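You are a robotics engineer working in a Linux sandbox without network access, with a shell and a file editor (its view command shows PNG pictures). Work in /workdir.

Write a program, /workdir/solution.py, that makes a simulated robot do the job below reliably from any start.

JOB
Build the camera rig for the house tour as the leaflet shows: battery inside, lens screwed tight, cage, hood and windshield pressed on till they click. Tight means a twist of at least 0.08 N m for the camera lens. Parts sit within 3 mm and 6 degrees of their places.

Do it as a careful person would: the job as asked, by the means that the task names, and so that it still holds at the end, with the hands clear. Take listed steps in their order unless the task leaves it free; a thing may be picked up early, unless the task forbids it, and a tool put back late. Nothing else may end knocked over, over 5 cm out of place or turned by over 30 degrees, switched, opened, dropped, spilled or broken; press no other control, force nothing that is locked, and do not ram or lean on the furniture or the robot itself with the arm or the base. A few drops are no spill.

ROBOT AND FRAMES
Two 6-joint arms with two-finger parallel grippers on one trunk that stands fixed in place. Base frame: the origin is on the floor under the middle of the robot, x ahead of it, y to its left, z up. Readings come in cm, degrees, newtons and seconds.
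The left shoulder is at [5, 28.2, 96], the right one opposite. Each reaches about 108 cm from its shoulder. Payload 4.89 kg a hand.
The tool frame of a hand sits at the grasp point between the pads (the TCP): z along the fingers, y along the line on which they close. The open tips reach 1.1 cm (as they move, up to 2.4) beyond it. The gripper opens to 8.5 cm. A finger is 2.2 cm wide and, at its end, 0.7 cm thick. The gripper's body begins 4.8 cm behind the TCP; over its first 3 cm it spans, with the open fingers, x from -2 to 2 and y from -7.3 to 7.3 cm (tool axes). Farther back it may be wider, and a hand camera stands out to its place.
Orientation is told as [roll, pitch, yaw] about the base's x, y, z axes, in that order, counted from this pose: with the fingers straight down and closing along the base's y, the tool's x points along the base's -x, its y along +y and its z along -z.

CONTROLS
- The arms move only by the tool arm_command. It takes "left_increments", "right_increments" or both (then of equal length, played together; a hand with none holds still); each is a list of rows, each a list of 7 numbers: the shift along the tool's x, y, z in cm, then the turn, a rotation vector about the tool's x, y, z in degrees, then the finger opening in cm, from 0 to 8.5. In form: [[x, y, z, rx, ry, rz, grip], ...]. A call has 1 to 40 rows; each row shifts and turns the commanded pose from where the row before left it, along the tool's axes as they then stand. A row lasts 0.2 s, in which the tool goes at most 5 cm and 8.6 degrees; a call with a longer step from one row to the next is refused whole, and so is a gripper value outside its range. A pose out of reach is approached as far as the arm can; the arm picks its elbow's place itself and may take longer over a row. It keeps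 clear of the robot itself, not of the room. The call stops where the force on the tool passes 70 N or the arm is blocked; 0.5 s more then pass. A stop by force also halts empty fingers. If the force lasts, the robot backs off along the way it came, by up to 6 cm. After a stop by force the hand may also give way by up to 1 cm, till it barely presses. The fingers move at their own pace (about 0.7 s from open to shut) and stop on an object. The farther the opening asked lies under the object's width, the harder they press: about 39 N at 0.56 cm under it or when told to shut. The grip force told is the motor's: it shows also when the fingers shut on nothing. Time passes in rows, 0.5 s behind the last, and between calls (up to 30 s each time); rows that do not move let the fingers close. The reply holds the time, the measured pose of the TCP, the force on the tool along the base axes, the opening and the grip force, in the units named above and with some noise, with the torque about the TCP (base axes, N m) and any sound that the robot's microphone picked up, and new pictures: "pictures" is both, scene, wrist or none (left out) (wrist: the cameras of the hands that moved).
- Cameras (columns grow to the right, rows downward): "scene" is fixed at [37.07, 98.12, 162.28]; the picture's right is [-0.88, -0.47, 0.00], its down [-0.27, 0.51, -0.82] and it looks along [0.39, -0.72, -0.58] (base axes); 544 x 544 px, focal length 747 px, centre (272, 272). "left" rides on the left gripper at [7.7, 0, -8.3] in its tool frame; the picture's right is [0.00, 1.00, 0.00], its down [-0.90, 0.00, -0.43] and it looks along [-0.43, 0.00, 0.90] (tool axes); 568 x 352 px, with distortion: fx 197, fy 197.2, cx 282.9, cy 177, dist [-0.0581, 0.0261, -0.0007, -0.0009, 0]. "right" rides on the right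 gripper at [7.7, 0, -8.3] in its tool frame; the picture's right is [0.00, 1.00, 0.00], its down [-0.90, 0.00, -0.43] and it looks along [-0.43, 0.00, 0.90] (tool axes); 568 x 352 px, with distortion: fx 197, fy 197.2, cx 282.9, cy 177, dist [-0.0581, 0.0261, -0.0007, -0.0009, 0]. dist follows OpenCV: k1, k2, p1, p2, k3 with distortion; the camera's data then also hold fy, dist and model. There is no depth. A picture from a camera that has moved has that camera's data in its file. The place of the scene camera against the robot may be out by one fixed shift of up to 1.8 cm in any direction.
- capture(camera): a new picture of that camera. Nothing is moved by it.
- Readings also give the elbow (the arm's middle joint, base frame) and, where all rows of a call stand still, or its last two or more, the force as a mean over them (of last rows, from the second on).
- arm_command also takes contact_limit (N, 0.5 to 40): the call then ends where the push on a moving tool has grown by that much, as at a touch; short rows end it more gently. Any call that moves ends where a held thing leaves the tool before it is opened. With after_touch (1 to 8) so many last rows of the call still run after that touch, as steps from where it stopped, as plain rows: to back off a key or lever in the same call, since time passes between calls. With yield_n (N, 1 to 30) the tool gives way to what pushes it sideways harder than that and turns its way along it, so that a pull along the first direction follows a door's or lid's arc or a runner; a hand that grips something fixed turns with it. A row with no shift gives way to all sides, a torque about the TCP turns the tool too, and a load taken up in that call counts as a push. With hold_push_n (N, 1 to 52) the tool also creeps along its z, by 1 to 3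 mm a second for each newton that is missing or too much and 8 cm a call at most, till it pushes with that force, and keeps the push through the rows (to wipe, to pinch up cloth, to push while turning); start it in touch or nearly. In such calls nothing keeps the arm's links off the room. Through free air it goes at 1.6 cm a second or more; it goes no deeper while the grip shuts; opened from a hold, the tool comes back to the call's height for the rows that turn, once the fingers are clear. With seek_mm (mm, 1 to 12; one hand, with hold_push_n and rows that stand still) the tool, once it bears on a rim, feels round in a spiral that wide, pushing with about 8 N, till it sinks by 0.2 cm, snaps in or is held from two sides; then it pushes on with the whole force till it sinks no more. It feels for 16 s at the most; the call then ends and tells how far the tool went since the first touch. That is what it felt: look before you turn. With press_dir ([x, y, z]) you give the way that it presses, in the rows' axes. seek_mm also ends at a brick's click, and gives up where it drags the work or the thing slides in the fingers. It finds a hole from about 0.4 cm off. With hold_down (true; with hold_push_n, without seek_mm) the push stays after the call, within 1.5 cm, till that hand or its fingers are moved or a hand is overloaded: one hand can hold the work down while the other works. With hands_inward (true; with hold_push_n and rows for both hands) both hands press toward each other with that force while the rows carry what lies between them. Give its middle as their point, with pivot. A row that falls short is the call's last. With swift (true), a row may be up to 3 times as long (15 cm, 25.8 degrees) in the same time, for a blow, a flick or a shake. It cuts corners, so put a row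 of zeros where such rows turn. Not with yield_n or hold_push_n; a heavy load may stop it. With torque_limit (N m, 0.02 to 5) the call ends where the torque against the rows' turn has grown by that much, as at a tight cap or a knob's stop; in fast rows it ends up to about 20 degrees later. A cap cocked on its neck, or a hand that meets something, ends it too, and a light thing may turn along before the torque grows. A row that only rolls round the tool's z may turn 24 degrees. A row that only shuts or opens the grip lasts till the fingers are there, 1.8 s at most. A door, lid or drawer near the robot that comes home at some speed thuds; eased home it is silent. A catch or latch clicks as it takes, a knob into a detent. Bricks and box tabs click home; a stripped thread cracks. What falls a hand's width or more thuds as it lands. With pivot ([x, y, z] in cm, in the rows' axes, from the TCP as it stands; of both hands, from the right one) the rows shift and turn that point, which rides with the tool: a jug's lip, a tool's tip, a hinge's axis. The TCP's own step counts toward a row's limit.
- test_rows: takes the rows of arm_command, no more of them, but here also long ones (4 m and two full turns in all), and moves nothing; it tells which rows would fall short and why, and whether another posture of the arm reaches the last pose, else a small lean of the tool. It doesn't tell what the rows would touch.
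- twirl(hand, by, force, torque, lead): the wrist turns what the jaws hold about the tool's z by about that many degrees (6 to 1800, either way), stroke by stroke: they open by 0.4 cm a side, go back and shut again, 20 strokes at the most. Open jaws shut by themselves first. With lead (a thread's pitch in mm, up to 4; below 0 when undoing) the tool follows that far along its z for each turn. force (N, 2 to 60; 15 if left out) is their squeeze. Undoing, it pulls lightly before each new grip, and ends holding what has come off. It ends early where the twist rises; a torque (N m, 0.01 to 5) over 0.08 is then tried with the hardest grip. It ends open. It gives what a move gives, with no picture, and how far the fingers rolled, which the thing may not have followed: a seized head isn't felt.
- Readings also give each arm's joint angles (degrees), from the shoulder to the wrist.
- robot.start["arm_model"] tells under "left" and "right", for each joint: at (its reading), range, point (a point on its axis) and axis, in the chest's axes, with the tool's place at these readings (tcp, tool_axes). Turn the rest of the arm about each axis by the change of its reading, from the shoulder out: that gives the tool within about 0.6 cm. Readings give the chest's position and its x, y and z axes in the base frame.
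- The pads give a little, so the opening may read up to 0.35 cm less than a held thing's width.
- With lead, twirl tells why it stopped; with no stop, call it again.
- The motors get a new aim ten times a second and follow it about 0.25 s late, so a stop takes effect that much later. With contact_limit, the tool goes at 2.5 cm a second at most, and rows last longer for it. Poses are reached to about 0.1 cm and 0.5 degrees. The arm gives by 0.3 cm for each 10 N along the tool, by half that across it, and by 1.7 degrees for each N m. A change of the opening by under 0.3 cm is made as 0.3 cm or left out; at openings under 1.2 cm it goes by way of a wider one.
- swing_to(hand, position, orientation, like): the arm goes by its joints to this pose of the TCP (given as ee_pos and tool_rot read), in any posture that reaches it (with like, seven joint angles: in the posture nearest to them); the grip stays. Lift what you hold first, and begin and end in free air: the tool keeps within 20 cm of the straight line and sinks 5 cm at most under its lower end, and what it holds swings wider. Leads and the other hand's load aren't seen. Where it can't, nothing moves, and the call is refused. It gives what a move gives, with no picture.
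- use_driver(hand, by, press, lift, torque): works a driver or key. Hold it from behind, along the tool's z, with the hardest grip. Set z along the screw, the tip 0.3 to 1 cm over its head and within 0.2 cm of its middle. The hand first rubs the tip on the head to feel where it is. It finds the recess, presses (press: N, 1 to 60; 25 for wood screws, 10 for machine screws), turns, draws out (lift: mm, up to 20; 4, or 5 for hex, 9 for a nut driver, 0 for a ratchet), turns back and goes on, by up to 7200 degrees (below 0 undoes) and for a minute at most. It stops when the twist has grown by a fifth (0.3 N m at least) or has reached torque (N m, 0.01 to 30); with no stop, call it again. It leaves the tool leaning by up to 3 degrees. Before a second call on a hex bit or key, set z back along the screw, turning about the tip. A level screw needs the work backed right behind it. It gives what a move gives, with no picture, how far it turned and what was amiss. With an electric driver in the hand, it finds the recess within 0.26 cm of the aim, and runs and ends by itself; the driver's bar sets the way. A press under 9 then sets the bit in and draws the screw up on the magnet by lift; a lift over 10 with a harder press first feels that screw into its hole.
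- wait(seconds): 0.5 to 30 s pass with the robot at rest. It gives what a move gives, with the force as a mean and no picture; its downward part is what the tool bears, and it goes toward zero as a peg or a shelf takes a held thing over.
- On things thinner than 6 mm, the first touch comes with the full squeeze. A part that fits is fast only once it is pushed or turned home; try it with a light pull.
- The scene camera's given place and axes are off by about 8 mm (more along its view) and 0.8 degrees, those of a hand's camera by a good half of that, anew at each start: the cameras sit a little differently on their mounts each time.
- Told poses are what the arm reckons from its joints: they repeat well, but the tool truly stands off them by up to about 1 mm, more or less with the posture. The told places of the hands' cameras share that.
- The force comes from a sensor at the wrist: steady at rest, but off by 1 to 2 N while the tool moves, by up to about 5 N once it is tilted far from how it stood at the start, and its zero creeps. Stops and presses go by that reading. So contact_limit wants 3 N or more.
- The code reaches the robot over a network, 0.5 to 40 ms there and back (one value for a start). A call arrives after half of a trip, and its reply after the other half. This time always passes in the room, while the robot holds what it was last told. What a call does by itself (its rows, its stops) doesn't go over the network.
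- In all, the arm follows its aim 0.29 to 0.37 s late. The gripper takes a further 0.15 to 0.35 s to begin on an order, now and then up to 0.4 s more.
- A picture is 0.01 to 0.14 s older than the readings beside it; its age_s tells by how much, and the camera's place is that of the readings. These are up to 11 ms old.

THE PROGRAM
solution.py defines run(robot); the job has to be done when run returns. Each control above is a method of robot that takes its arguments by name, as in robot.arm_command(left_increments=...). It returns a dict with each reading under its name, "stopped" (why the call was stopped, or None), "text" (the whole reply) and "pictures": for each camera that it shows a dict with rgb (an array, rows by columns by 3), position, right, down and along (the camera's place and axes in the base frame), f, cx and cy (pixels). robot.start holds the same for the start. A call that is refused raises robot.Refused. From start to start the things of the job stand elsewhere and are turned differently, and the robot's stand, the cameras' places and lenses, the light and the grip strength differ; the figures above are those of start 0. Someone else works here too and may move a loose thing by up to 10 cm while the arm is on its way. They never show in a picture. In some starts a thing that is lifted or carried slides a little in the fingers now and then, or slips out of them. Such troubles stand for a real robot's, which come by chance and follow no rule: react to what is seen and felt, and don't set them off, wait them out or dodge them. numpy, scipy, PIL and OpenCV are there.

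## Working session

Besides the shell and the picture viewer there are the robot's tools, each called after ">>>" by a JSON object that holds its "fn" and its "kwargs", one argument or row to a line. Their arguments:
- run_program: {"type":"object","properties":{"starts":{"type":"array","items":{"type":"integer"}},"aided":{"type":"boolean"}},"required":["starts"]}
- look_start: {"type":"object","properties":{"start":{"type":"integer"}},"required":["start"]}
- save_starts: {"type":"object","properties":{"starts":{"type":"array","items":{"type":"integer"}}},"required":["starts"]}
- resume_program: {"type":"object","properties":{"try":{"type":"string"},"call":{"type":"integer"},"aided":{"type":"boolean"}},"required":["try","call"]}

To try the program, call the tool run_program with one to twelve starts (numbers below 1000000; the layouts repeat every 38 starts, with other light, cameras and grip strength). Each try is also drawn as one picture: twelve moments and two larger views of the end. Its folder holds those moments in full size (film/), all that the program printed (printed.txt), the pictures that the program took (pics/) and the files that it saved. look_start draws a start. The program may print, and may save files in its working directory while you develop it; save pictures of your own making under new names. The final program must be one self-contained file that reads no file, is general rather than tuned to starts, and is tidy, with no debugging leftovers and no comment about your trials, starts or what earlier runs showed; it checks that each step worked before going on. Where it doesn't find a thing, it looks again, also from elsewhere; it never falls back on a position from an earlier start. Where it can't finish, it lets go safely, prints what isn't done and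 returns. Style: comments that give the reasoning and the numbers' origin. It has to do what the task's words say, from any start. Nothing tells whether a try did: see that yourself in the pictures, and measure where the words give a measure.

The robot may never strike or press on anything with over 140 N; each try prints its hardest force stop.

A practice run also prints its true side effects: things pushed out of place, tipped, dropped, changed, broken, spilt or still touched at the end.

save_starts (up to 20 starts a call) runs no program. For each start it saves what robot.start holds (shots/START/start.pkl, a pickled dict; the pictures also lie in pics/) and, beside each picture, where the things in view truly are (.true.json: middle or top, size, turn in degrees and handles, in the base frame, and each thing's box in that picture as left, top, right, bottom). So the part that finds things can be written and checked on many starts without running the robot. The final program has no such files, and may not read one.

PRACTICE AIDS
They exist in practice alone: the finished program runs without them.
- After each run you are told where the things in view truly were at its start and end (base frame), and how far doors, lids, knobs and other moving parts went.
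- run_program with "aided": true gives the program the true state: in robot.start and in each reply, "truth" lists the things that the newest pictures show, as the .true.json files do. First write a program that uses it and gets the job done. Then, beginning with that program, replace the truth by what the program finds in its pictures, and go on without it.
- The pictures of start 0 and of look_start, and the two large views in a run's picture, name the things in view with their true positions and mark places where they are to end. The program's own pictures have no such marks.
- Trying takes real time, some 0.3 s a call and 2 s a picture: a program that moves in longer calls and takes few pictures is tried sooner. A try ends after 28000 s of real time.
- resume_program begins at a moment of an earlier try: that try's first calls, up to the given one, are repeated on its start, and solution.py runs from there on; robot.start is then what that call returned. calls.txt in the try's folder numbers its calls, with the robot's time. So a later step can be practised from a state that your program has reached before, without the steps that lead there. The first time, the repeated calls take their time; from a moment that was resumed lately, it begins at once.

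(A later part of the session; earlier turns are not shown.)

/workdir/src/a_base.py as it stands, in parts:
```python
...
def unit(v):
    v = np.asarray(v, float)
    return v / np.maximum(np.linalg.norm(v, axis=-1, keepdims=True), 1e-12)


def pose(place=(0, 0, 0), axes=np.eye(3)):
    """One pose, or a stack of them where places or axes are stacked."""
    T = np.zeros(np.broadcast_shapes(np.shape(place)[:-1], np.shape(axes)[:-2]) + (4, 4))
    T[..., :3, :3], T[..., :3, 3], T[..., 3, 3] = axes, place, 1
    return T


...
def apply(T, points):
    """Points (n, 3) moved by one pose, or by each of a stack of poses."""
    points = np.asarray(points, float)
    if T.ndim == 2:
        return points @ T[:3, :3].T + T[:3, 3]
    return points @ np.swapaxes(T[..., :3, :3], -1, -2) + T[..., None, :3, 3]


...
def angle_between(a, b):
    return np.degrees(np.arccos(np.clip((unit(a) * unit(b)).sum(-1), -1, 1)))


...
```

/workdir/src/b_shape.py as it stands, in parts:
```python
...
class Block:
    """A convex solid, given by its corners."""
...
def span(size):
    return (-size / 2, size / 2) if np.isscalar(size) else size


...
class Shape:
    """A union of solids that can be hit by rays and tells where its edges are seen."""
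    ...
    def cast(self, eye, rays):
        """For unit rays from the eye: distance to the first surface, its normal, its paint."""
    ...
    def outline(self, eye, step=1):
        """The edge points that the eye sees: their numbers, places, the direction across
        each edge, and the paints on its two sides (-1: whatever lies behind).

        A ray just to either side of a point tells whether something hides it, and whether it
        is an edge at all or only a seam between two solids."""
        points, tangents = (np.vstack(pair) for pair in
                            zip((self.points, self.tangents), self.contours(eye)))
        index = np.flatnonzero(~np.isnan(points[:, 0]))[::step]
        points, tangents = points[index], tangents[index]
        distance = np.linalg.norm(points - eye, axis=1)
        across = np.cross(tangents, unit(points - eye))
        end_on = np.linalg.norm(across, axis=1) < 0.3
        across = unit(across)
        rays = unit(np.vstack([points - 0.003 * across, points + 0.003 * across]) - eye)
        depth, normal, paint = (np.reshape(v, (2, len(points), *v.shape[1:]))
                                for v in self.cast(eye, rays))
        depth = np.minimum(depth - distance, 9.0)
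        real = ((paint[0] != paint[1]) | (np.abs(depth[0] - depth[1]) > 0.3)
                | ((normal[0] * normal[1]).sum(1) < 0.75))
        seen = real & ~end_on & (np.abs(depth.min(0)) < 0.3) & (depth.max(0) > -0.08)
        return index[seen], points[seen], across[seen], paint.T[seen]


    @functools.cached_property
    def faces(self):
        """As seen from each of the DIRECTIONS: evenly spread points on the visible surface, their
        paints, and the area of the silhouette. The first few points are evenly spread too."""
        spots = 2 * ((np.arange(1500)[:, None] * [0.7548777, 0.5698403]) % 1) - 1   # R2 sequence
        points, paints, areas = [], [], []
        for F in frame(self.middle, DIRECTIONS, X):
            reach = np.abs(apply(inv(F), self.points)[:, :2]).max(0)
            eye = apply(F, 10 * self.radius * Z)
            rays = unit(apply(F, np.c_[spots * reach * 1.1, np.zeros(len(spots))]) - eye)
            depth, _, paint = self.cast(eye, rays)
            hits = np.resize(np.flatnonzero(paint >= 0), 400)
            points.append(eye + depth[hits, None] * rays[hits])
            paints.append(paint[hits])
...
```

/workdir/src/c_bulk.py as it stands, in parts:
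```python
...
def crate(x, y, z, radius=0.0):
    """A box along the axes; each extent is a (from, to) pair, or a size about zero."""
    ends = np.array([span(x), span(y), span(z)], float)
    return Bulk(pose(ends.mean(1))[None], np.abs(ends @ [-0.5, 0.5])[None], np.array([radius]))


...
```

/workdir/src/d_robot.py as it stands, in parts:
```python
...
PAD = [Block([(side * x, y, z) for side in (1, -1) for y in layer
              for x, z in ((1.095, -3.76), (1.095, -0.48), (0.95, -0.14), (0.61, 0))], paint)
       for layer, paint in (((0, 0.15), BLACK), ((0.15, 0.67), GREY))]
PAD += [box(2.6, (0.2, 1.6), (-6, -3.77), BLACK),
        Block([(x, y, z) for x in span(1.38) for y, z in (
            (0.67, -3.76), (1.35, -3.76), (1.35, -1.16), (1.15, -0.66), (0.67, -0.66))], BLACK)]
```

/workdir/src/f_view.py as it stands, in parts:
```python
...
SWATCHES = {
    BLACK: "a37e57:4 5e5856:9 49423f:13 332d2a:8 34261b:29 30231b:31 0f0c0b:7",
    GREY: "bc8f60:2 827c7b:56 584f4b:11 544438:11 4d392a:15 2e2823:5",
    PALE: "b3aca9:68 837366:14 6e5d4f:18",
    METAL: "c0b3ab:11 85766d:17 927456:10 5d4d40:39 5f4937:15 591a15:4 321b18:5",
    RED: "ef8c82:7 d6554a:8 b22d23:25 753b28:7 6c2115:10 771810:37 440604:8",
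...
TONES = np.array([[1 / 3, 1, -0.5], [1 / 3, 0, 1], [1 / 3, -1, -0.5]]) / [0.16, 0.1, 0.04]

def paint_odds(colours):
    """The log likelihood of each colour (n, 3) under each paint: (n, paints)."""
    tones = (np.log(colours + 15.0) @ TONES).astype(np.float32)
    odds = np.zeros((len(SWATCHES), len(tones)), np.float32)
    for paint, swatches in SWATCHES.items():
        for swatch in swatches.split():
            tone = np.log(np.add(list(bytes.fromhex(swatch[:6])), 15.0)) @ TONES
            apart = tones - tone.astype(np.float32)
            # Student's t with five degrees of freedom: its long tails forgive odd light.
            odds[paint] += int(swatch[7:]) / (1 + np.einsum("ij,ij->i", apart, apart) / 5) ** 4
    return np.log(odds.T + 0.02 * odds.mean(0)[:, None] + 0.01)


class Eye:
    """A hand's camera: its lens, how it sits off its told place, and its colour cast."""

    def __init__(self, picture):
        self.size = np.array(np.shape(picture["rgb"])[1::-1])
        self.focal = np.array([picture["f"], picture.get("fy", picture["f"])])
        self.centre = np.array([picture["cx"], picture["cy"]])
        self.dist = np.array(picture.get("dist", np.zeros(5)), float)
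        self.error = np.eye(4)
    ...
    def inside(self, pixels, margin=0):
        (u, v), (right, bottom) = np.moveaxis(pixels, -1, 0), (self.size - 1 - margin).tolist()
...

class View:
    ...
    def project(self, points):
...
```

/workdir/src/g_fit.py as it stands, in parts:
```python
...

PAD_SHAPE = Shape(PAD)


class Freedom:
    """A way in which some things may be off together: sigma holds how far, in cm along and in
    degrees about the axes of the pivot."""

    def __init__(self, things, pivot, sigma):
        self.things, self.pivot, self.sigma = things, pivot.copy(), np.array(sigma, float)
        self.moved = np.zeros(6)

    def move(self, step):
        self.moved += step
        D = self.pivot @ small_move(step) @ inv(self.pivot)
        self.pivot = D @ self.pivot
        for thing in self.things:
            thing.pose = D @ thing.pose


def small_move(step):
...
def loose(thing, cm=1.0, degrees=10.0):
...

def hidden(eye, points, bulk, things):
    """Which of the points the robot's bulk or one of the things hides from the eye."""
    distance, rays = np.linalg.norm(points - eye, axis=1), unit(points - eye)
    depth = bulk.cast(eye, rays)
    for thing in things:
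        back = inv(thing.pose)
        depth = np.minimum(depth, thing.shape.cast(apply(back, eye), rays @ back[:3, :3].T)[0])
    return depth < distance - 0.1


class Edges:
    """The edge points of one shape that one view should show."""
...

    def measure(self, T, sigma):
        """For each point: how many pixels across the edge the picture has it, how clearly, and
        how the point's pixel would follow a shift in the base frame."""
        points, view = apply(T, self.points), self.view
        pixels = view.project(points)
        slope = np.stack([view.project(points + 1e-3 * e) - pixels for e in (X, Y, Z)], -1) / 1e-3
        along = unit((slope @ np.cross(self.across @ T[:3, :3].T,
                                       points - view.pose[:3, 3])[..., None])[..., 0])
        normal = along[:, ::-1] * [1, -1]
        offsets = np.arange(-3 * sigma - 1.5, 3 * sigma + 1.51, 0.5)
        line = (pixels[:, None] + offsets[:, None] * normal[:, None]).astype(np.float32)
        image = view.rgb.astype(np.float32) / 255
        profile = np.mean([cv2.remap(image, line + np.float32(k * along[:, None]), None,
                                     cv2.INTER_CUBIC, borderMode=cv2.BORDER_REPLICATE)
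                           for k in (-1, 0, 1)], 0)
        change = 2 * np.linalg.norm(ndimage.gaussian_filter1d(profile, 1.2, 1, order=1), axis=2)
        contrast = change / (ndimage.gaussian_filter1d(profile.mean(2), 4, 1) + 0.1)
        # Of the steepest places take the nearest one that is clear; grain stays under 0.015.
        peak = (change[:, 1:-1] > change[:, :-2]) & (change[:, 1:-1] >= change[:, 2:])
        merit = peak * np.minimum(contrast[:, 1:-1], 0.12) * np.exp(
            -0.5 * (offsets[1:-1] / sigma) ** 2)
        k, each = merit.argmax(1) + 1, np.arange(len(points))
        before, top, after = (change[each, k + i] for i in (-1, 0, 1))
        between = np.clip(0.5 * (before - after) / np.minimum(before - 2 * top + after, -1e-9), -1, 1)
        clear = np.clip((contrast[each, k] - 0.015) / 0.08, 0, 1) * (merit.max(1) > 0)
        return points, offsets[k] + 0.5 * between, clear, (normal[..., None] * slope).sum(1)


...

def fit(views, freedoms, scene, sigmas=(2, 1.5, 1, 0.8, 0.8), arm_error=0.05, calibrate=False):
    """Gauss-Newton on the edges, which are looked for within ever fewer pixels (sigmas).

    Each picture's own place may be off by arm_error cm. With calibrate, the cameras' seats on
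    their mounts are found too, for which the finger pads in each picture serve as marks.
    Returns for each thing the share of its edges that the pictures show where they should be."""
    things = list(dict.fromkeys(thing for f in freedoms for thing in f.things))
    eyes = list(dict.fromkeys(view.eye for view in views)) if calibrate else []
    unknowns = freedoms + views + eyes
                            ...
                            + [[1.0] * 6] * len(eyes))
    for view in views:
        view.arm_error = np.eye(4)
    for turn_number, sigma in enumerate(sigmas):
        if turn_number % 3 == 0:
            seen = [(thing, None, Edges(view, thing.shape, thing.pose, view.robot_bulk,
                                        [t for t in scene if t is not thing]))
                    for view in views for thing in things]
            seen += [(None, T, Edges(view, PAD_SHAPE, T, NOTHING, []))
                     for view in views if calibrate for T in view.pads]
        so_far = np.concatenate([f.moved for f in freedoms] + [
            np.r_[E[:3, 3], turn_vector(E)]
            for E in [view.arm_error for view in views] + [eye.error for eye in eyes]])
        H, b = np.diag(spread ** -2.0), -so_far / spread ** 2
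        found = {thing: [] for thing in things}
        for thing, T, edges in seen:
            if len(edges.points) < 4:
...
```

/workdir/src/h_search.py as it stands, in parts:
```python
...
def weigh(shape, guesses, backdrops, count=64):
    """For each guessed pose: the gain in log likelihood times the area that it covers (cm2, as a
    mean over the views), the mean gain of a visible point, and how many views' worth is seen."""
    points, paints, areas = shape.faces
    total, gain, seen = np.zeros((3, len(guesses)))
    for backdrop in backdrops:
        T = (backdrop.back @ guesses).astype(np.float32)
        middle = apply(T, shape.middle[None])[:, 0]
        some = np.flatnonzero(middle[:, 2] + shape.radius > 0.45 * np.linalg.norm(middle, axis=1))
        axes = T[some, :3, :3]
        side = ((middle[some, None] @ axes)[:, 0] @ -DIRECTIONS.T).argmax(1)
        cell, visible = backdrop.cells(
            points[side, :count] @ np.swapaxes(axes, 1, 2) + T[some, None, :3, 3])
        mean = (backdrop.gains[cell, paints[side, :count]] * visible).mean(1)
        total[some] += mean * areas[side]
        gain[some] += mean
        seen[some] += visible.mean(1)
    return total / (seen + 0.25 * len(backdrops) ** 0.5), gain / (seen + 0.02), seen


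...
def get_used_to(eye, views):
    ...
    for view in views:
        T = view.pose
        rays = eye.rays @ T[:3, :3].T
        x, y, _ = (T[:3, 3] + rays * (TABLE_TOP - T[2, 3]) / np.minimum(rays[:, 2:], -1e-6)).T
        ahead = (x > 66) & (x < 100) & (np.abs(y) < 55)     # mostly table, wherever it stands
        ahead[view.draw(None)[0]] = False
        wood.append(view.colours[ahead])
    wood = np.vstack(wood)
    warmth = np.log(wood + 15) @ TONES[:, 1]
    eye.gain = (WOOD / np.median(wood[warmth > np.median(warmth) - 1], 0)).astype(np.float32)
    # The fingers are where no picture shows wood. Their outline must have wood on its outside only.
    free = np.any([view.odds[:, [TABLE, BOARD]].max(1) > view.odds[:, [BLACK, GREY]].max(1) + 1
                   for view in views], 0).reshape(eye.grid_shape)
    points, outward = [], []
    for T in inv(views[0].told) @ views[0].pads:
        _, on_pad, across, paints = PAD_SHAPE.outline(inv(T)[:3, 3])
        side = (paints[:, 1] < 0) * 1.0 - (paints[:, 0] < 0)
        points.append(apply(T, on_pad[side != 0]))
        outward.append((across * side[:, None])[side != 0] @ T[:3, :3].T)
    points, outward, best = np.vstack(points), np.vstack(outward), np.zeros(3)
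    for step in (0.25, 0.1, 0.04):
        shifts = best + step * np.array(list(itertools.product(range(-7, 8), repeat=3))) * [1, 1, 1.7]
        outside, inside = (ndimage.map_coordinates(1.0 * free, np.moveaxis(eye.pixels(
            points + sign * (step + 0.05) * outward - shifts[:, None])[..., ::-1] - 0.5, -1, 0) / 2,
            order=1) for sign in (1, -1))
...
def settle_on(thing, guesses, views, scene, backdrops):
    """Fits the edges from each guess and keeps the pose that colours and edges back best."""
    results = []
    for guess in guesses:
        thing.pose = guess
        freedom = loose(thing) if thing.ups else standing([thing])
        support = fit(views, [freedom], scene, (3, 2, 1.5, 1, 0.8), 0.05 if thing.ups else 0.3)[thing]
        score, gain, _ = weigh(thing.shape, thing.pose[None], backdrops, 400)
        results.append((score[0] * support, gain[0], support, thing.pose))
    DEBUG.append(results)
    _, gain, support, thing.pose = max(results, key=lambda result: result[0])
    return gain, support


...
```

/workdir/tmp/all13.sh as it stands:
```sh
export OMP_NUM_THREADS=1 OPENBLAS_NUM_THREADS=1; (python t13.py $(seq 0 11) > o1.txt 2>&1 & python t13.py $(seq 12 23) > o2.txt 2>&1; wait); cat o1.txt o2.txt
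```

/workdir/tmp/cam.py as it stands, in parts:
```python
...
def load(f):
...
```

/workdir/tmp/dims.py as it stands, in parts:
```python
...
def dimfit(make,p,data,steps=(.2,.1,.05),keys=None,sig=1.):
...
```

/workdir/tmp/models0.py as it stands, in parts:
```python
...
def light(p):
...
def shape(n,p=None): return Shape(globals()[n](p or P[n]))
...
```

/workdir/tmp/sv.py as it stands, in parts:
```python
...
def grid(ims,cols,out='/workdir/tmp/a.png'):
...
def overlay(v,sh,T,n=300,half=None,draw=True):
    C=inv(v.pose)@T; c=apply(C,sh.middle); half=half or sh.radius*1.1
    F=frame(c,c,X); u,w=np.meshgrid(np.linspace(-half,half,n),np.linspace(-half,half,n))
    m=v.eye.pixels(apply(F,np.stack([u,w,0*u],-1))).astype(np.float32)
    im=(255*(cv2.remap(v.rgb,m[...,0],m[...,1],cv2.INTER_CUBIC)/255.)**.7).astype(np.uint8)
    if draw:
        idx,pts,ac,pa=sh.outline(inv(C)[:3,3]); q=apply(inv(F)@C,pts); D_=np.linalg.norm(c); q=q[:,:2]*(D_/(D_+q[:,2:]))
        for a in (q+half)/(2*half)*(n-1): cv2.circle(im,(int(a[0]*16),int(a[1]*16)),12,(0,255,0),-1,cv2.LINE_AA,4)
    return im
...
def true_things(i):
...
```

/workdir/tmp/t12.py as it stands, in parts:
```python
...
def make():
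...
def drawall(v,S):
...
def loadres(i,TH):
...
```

View /workdir/tmp/a.png

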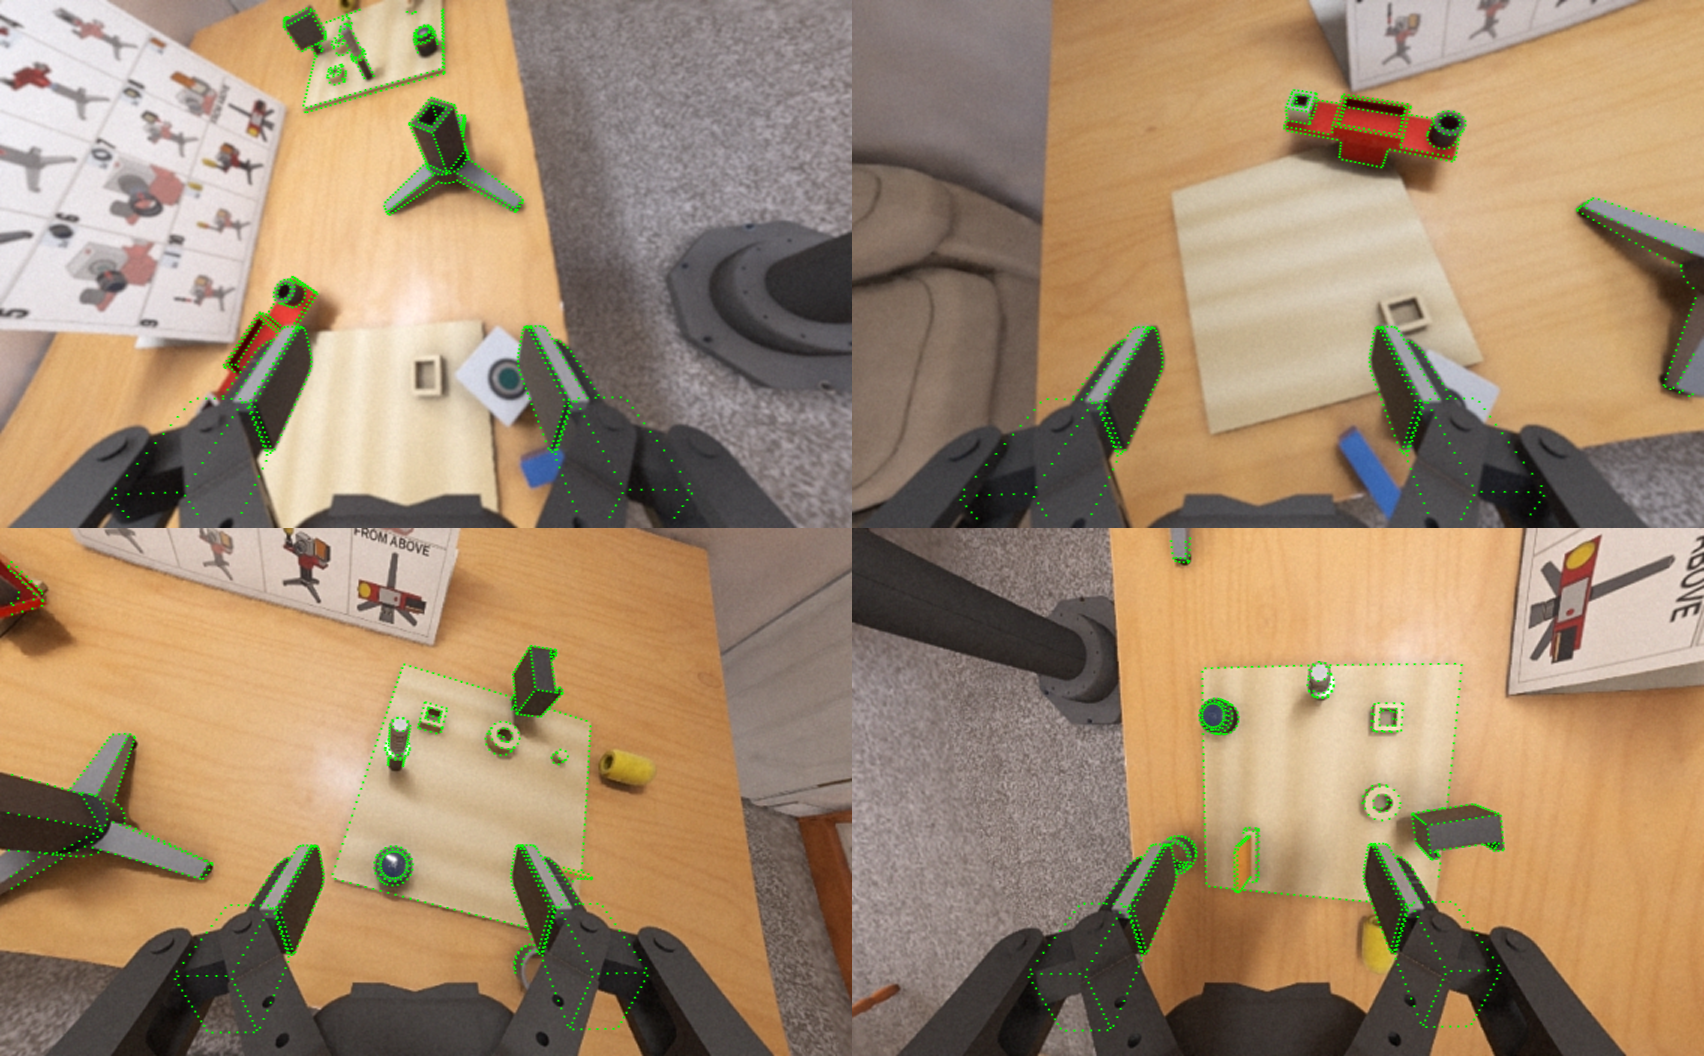

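```bash
cd /workdir && python - <<'E'
s=open('src/d_robot.py').read()
s=s.replace('''PAD += [box(2.6, (0.2, 1.6), (-6, -3.77), BLACK),
        Block([(x, y, z) for x in span(1.38) for y, z in (
            (0.67, -3.76), (1.35, -3.76), (1.35, -1.16), (1.15, -0.66), (0.67, -0.66))], BLACK)]''','''PAD += [Block([(x, y, z) for x in span(1.38) for y, z in (
    (0.67, -3.76), (1.35, -3.76), (1.35, -1.16), (1.15, -0.66), (0.67, -0.66))], BLACK)]
PAD_SHAPE, PAD_ROOT = Shape(PAD), crate(2.8, (-0.1, 1.8), (-6, -3.6))''')
open('src/d_robot.py','w').write(s)
s=open('src/g_fit.py').read()
s=s.replace("PAD_SHAPE = Shape(PAD)\n\n\n","").replace("Edges(view, PAD_SHAPE, T, NOTHING, [])","Edges(view, PAD_SHAPE, T, PAD_ROOT.at(T), [])")
open('src/g_fit.py','w').write(s)
E
cd tmp && bash all13.sh
```

```text
0 32s 
1 29s right board g1.8 s0.45 
2 29s left board g2.2 s0.46 ; hood g2.4 s0.76 d0.1 tilt 8/0 dy3
3 30s windshield g1.5 s0.77 d0.6 tilt 1/0 dy-0; microphone g1.9 s0.46 d26.1 tilt 99/0 dy4; hood g2.3 s0.66 d0.2 tilt 7/0 dy4
4 30s camera g2.6 s0.82 d1.0 tilt 8/9 dy-10; hood g2.4 s0.77 d0.1 tilt 11/0 dy6
5 30s hood g2.5 s0.58 d0.3 tilt 176/0 dy4
6 32s 
7 31s 
8 30s 
9 31s lens g2.2 s0.74 d0.2 tilt 14/21 dy1; hood g2.4 s0.69 d0.3 tilt 6/0 dy2
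10 32s 
11 32s 
12 31s hood g2.5 s0.77 d0.1 tilt 9/0 dy3
13 29s left board g1.2 s0.82 ; light g1.3 s0.84 ; filter g1.7 s0.40 d97.6 tilt 95/3 dy-16
14 30s hood g2.4 s0.67 d0.1 tilt 14/0 dy-3
15 28s hood g2.1 s0.73 d0.2 tilt 9/0 dy3
16 28s 
17 31s 
18 31s 
19 30s right board g2.1 s0.43 
20 32s 
21 31s left board g1.3 s0.83 ; camera g1.1 s0.82 ; filter g1.7 s0.37 d94.5 tilt 85/3 dy10; microphone g1.7 s0.26 d100.1 tilt 165/0 dy1
22 32s lens g2.6 s0.71 d0.1 tilt 15/22 dy6
23 32s cage g2.3 s0.70 d0.2 tilt 12/19 dy-0; hood g2.4 s0.73 d0.4 tilt 9/18 dy6
```

```bash
cd /workdir/tmp && cat > t17.py <<'E'
from t12 import *
TH=make(); ims=[]
for i,n in ((14,'hood'),(5,'hood'),(9,'lens'),(23,'cage'),(23,'hood')):
    V,eyes,res=loadres(i,TH); x=TH[n]
    vs=sorted([v for v in V if v.eye.inside(v.project(x.middle),15) and np.isinf(v.robot_bulk.cast(v.pose[:3,3],unit(x.middle-v.pose[:3,3])[None]))[0]],key=lambda v:np.linalg.norm(v.pose[:3,3]-x.middle))[:4]
    ims+=[overlay(v,x.shape,x.pose,210,draw=d) for v in (vs*2)[:4] for d in (0,1)]
grid(ims,8)
ims=[]
for i in (13,21,3):
    V,eyes,res=loadres(i,TH); print(i,[e.gain for e in eyes.values()],TH['filter'].middle,TH['microphone'].middle); ims+=[V[k].rgb for k in (6,11,12)]
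grid(ims,3,'b.png')
E
python t17.py
```

```text
13 [array([0.94, 0.89, 0.87], dtype=float32), array([0.9 , 0.87, 0.83], dtype=float32)] [82.66 65.99 74.75] [ 70.38 -23.11  78.85]
21 [array([0.86, 0.81, 0.75], dtype=float32), array([0.93, 0.91, 0.88], dtype=float32)] [82.92 67.54 74.24] [74.12 71.6  80.59]
3 [array([1.03, 0.99, 0.93], dtype=float32), array([0.87, 0.84, 0.8 ], dtype=float32)] [ 78.87 -22.98  77.33] [105.06   6.07  75.77]
```

View /workdir/tmp/a.png

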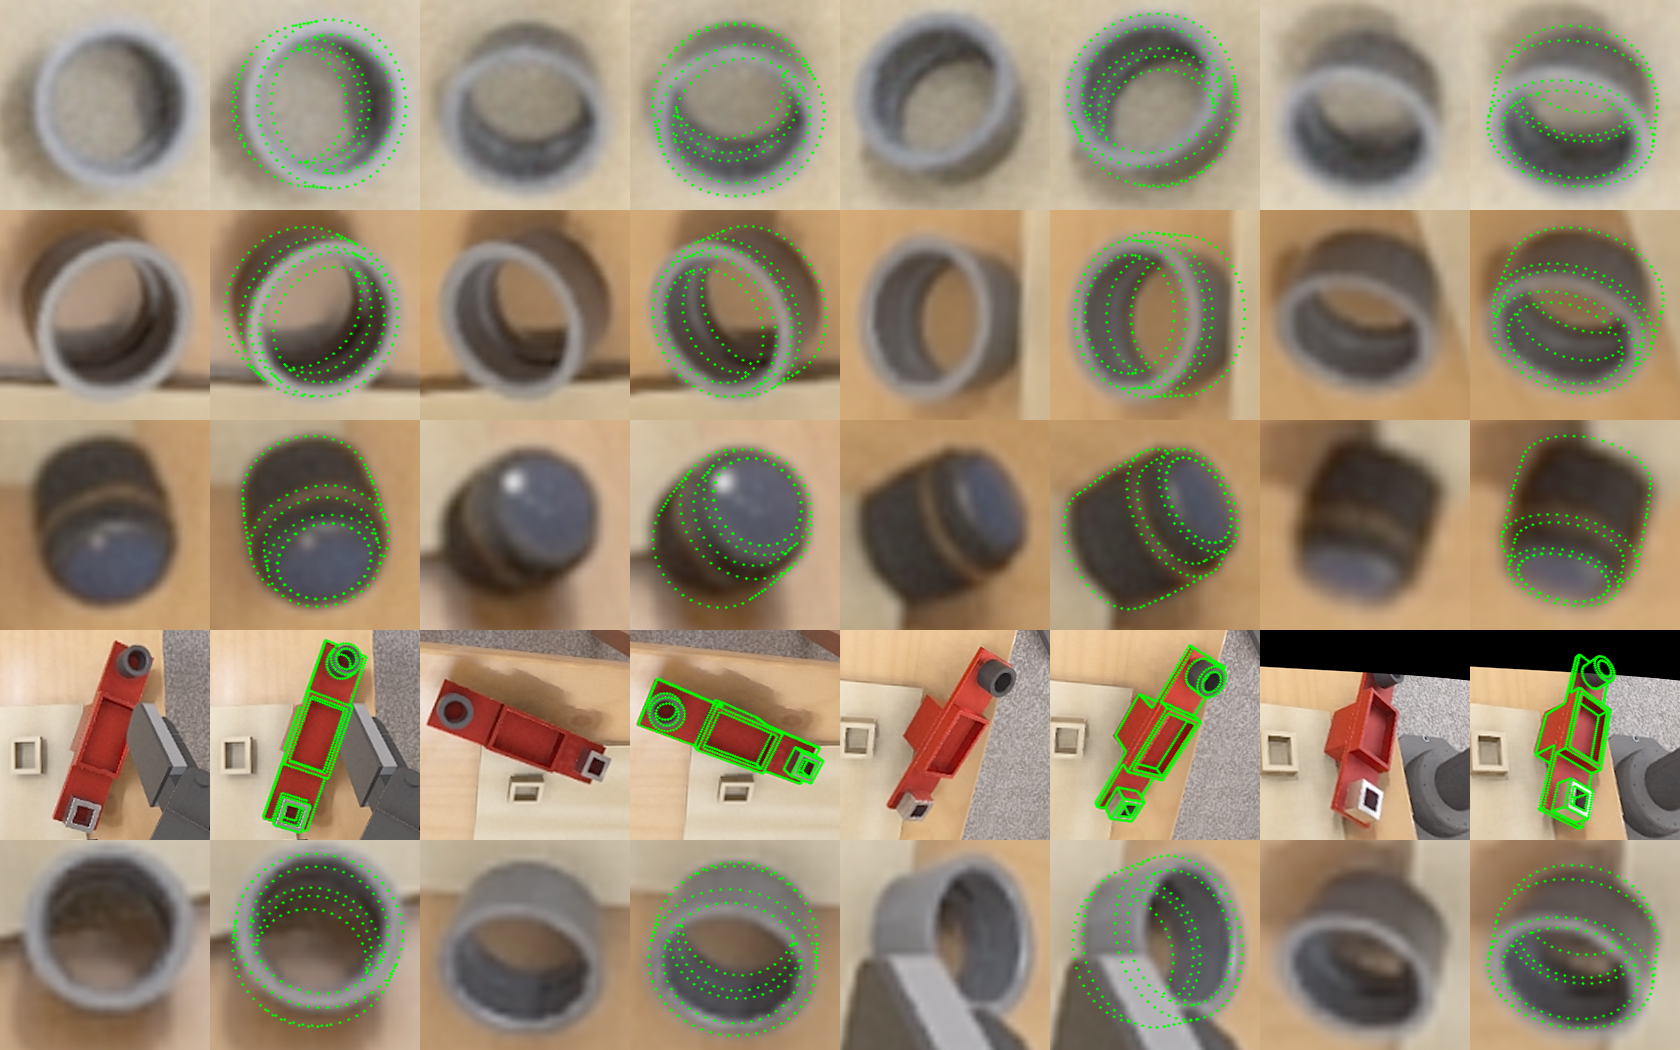

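View /workdir/tmp/b.png

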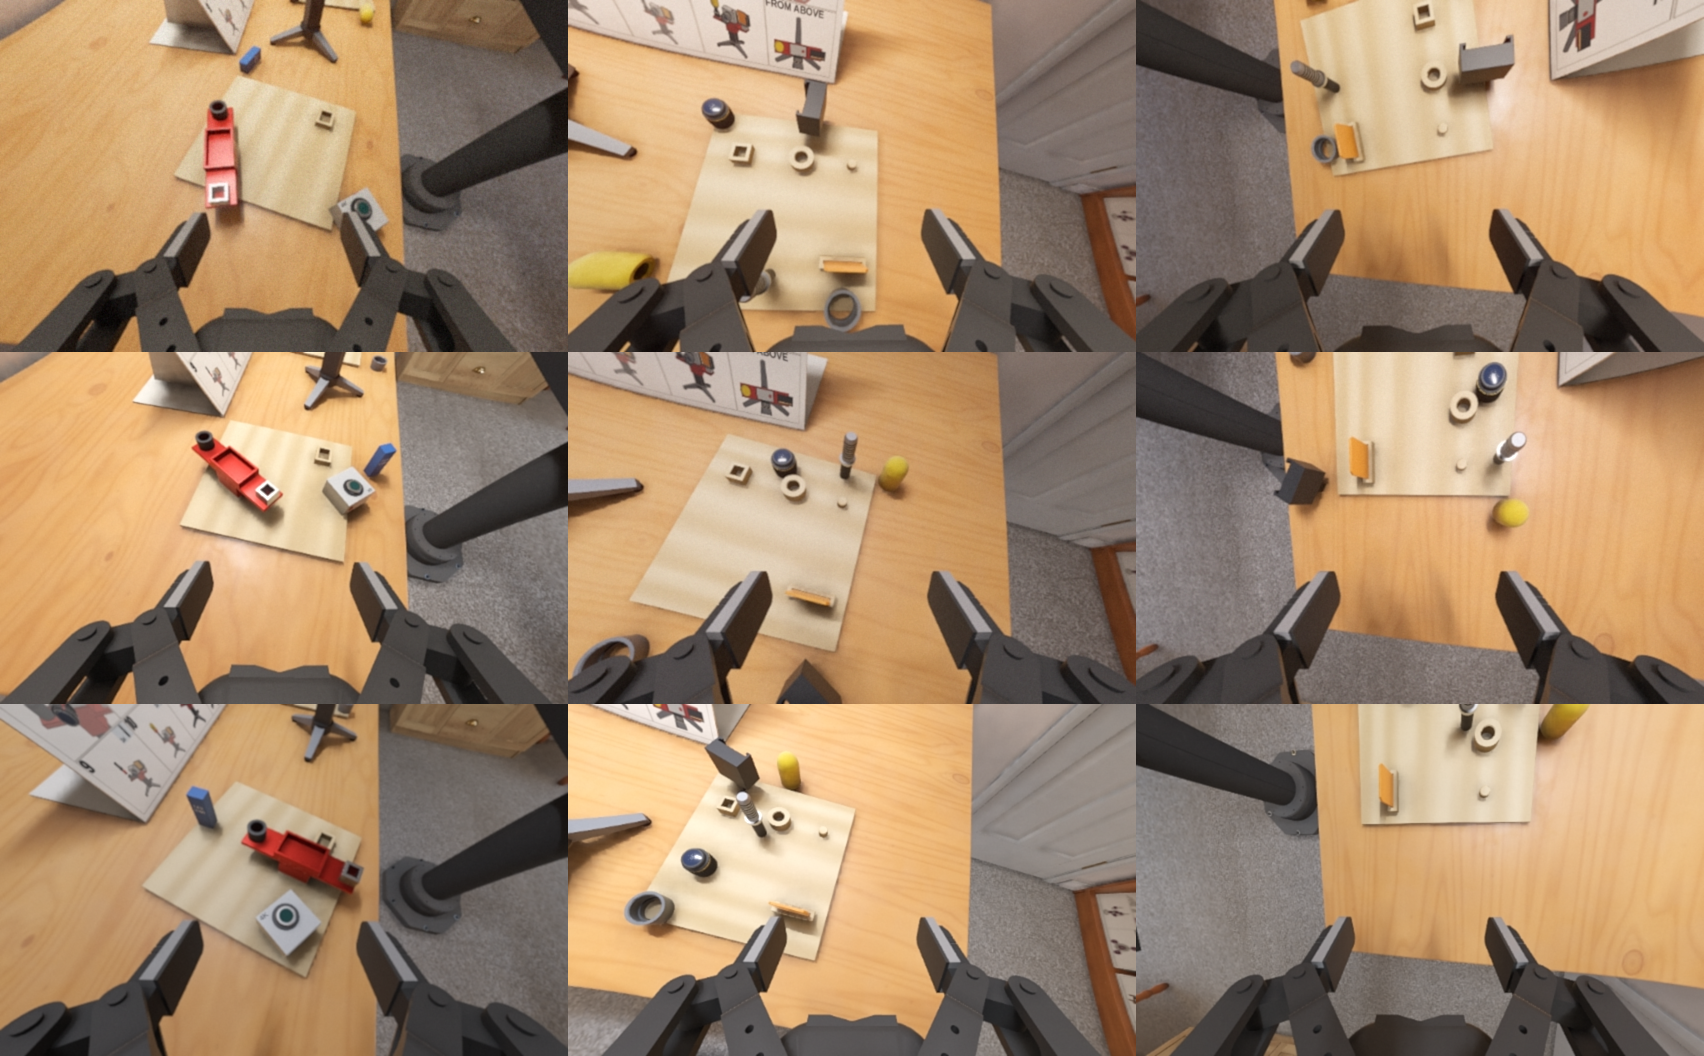

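```bash
cd /workdir && python - <<'E'
s=open('src/b_shape.py').read()
s=s.replace('''        """The edge points that the eye sees: their numbers, places, the direction across
        each edge, and the paints on its two sides (-1: whatever lies behind).
''','''        """The edge points that the eye sees, the direction across each edge, and the paints
        (-1: whatever lies behind) and normals on its two sides.
''')
s=s.replace("        return index[seen], points[seen], across[seen], paint.T[seen]","        return points[seen], across[seen], paint[:, seen], normal[:, seen]")
open('src/b_shape.py','w').write(s)

s=open('src/f_view.py').read()
a=s.index('def paint_odds'); b=s.index('class Eye')
s=s[:a]+'''def tone(colours):
    return (np.log(np.add(colours, 15.0)) @ TONES).astype(np.float32)


PAINT_TONES = [tone([list(bytes.fromhex(s[:6])) for s in text.split()]) for text in SWATCHES.values()]
PAINT_SHARES = [[int(s[7:]) for s in text.split()] for text in SWATCHES.values()]
MEAN_TONES = np.array([np.average(t, 0, s) for t, s in zip(PAINT_TONES, PAINT_SHARES)])
# A face that looks up is brighter than an upright one, which the table's wood tints warm.
LIT = np.array([3.5, -3.0, 0.0])


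def paint_odds(colours):
    """The log likelihood of each colour (n, 3) under each paint: (n, paints)."""
    tones = tone(colours)
    odds = np.zeros((len(SWATCHES), len(tones)), np.float32)
    for paint in SWATCHES:
        for swatch, share in zip(PAINT_TONES[paint], PAINT_SHARES[paint]):
            apart = tones - swatch
            # Student's t with five degrees of freedom: its long tails forgive odd light.
            odds[paint] += share / (1 + np.einsum("ij,ij->i", apart, apart) / 5) ** 4
    return np.log(odds.T + 0.02 * odds.mean(0)[:, None] + 0.01)


'''+s[b:]
s=s.replace("\n\n\ndef tone(","\n\n\ndef tone(")
open('src/f_view.py','w').write(s)

s=open('src/g_fit.py').read()
a=s.index('def hidden'); b=s.index('    def measure')
s=s[:a]+'''def first_hit(eye, rays, bulk, things):
    """Along each ray: the distance to the robot's bulk or to one of the things, and its paint."""
    depth, paint = bulk.cast(eye, rays), np.full(len(rays), ROOM)
    for thing in things:
        back = inv(thing.pose)
        distance, _, hit = thing.shape.cast(apply(back, eye), rays @ back[:3, :3].T)
        paint, depth = np.where(distance < depth, hit, paint), np.minimum(distance, depth)
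    return depth, paint


class Edges:
    """The edge points of one shape that one view should show, and the change of tone at each."""

    def __init__(self, view, shape, T, bulk, others):
        eye, self.view = view.pose[:3, 3], view
        distance = np.linalg.norm(apply(T, shape.middle) - eye)
        step = 1 + int(distance / 25) + int(shape.radius / 12)      # about 3 pixels apart
        points, across, paints, normals = shape.outline(apply(inv(T), eye), step)
        # An edge needs two free pixels on either side.
        aside = across * 2 * distance / view.eye.focal[0]
        rays = apply(T, np.vstack([points - aside, points + aside])) - eye
        depth, behind = first_hit(eye, unit(rays), bulk, others)
        seen = (depth > np.linalg.norm(rays, axis=1) - 0.1).reshape(2, -1).all(0)
        seen &= view.eye.inside(view.project(apply(T, points)), 5)
        lit = np.where(paints < 0, 0, np.clip(normals @ T[2, :3], 0, 1) - 0.4)
        paints = np.where(paints < 0, behind.reshape(2, -1), paints)
        tones = MEAN_TONES[paints] + lit[..., None] * LIT
        change = (tones[1] - tones[0]) * ~np.isin(paints, (ROOM, PAPER)).any(0)[:, None]
        self.points, self.across, self.change = points[seen], across[seen], change[seen]

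'''+s[b:]
s=s.replace('''        along = unit((slope @ np.cross(self.across @ T[:3, :3].T,
                                       points - view.pose[:3, 3])[..., None])[..., 0])
        normal = along[:, ::-1] * [1, -1]
''','''        across = self.across @ T[:3, :3].T
        along = unit((slope @ np.cross(across, points - view.pose[:3, 3])[..., None])[..., 0])
        normal = along[:, ::-1] * [1, -1]
        normal *= np.sign((normal[:, None] @ slope @ across[..., None])[:, 0])
''')
s=s.replace('''        change = 2 * np.linalg.norm(ndimage.gaussian_filter1d(profile, 1.2, 1, order=1), axis=2)
        contrast = change / (ndimage.gaussian_filter1d(profile.mean(2), 4, 1) + 0.1)
''','''        gradient = 2 * ndimage.gaussian_filter1d(profile, 1.2, 1, order=1)
        level = ndimage.gaussian_filter1d(profile, 3, 1)
        change = np.linalg.norm(gradient, axis=2)
        # An edge hardly counts where its tone goes against a clear expectation, as does that of
        # a thin rim's other side.
        agrees = (unit(gradient / (level + 0.06) @ TONES) @ unit(self.change)[..., None])[..., 0]
        sure = np.clip(np.linalg.norm(self.change, axis=1, keepdims=True) / 2 - 0.5, 0, 1)
        trust = 1 - sure * np.clip(0.5 - 1.5 * agrees, 0, POL)
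        contrast = change / (level.mean(2) + 0.1)
''')
s=s.replace('''        merit = peak * np.minimum(contrast[:, 1:-1], 0.12) * np.exp(
            -0.5 * (offsets[1:-1] / sigma) ** 2)''','''        merit = peak * (trust * np.minimum(contrast, 0.12)
                        * np.exp(-0.5 * (offsets / sigma) ** 2))[:, 1:-1]''')
s=s.replace("clear = np.clip((contrast[each, k] - 0.015) / 0.08, 0, 1) * (merit.max(1) > 0)","clear = np.clip((contrast[each, k] - 0.015) / 0.08, 0, 1) * trust[each, k] * (merit.max(1) > 0)")
s=s.replace("class Freedom:","POL = 0.9\n\n\nclass Freedom:")
s=s.replace("        image = view.rgb.astype(np.float32) / 255\n","").replace("cv2.remap(image,","cv2.remap(view.image,")
open('src/g_fit.py','w').write(s)
s=open('src/f_view.py').read()
s=s.replace('''    @functools.cached_property
    def colours(self):''','''    @functools.cached_property
    def image(self):
        return self.rgb.astype(np.float32) / 255

    @functools.cached_property
    def colours(self):''')
open('src/f_view.py','w').write(s)
s=open('src/h_search.py').read()
s=s.replace("_, on_pad, across, paints = PAD_SHAPE","on_pad, across, paints, _ = PAD_SHAPE").replace("(paints[:, 1] < 0) * 1.0 - (paints[:, 0] < 0)","(paints[1] < 0) * 1.0 - (paints[0] < 0)")
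s=s.replace("np.log(wood + 15) @ TONES[:, 1]","tone(wood)[:, 1]")
s=s.replace("0.25 * len(backdrops) ** 0.5","0.15 * len(backdrops)")
open('src/h_search.py','w').write(s)
s=open('tmp/sv.py').read()
s=s.replace("idx,pts,ac,pa=sh.outline(inv(C)[:3,3])","pts=sh.outline(inv(C)[:3,3])[0]"); open('tmp/sv.py','w').write(s)
E
cd tmp && cat > t18.py <<'E'
from t12 import *
import dev
# basin test of the edge fit, with and without polarity
TH=make(); rng=np.random.default_rng(0)
G=fit.__globals__
for n in ('hood','lens','cage','camera','light','microphone','windshield','filter','battery'):
    out=[]
    for pol in (0,.9):
        G['POL']=pol; E=[]; rng=np.random.default_rng(0)
        for i in (0,1,2,4,6,8,10,12,14,16):
            V,eyes,res=loadres(i,TH); x=TH[n]; T=true_things(i); cal=pickle.load(open('cal.pkl','rb'))[i]
            if n not in T: continue
            for s in eyes: eyes[s].error=cal[0][s]
            P=cal[1][n]; V=V[:7] if P[1,3]>0 else V[7:]
            for k in range(2):
                x.pose=P@pose(x.shape.middle)@small_move(rng.normal(size=6)*[.15,.15,.15,6,6,6])@pose(-x.shape.middle)
                s=fit(V,[loose(x)],list(TH.values()),(3,2,1.5,1,.8))[x]; E.append([np.linalg.norm(x.middle-apply(P,x.shape.middle)),angle_between(P[:3,2],x.pose[:3,2]),s])
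        out+=[np.median(E,0),np.percentile(E,90,0)[:2]]
    print(n,*out)
E
time python t18.py
```

```text
hood [0.15 3.79 0.75] [0.27 8.79] [0.1  0.94 0.74] [0.13 2.36]
lens [0.1  4.19 0.75] [ 0.18 10.05] [0.09 1.8  0.71] [0.13 6.26]
cage [0.14 3.81 0.65] [0.29 8.21] [0.12 0.98 0.71] [0.22 6.25]
camera [0.09 0.92 0.83] [0.15 6.01] [0.09 0.63 0.86] [0.11 1.  ]
light [0.1  0.67 0.87] [0.16 7.69] [0.11 0.42 0.81] [0.15 5.16]
microphone [0.08 0.27 0.88] [0.14 1.73] [0.08 0.17 0.82] [0.1  0.59]
windshield [0.23 0.56 0.8 ] [0.31 2.21] [0.23 0.54 0.78] [0.3  1.69]
filter [0.09 1.91 0.73] [0.18 4.21] [0.1  0.87 0.73] [0.17 2.64]
battery [0.09 0.12 0.94] [0.14 1.66] [0.09 0.13 0.94] [0.14 0.45]
real	0m48.016s
user	0m55.283s
sys	0m0.487s
```

```bash
cd /workdir && sed -i 's/np.clip(0.5 - 1.5 \* agrees, 0, POL)/np.clip(0.5 - 1.5 * agrees, 0, 0.9)/; /^POL = 0.9$/,+2d' src/g_fit.py && sed -i 's/support = fit(views, \[freedom\], scene, (3, 2, 1.5, 1, 0.8), 0.05 if thing.ups else 0.3)\[thing\]/support = fit(views, [freedom], scene, arm_error=0.05 if thing.ups else 0.15)[thing]/' src/h_search.py && sed -i 's/sigmas=(2, 1.5, 1, 0.8, 0.8)/sigmas=(3, 2.5, 2, 1.7, 1.4, 1.2, 1, 0.8, 0.8)/' src/g_fit.py && cd tmp && cat > t19.py <<'E'
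from t12 import *
from dims import dimfit
TH=make(); D=[]; DT=[]
for i in (0,1,2,5,6,8):
    V,eyes,res=loadres(i,TH); D+=[(v,TH['leaflet'].pose,[]) for v in V]; DT+=[(v,TH['table'].pose,[type('T',(),dict(shape=TH['leaflet'].shape,pose=TH['leaflet'].pose))]) for v in V[::2]]
def leaf(w,x0,z0,x1,z1,b0,b1,bw): return [box((b0,b1),bw,(0,.15),PAPER),Block([(x+d,y,z) for y in span(w) for x,z in ((x0,z0),(x1,z1)) for d in (0,.15)],PAPER)]
p=dimfit(leaf,dict(w=42,x0=0,z0=0,x1=13.4,z1=26.5,b0=0,b1=18,bw=42),D,steps=(1,.3,.1),sig=2)
dimfit(lambda x0,x1,w,t:[box((x0,x1),w,(-t,0),TABLE)],dict(x0=-40,x1=40,w=125,t=3),DT,steps=(.4,.1),sig=1.5)
x=TH['leaflet']; x.shape=Shape(leaf(**p)); grid([drawall(V[k],[x]) for k in (1,6,9,13)],2)
E
time python t19.py
```

```text
{'w': 42.1, 'x0': -0.4, 'z0': 0.1, 'x1': 14.5, 'z1': 26.6, 'b0': 0.2, 'b1': 19.2, 'bw': 42} 0.853
{'x0': -40, 'x1': 39.6, 'w': 125.2, 't': 2.9} 0.84
real	0m14.698s
user	0m14.753s
sys	0m0.140s
```

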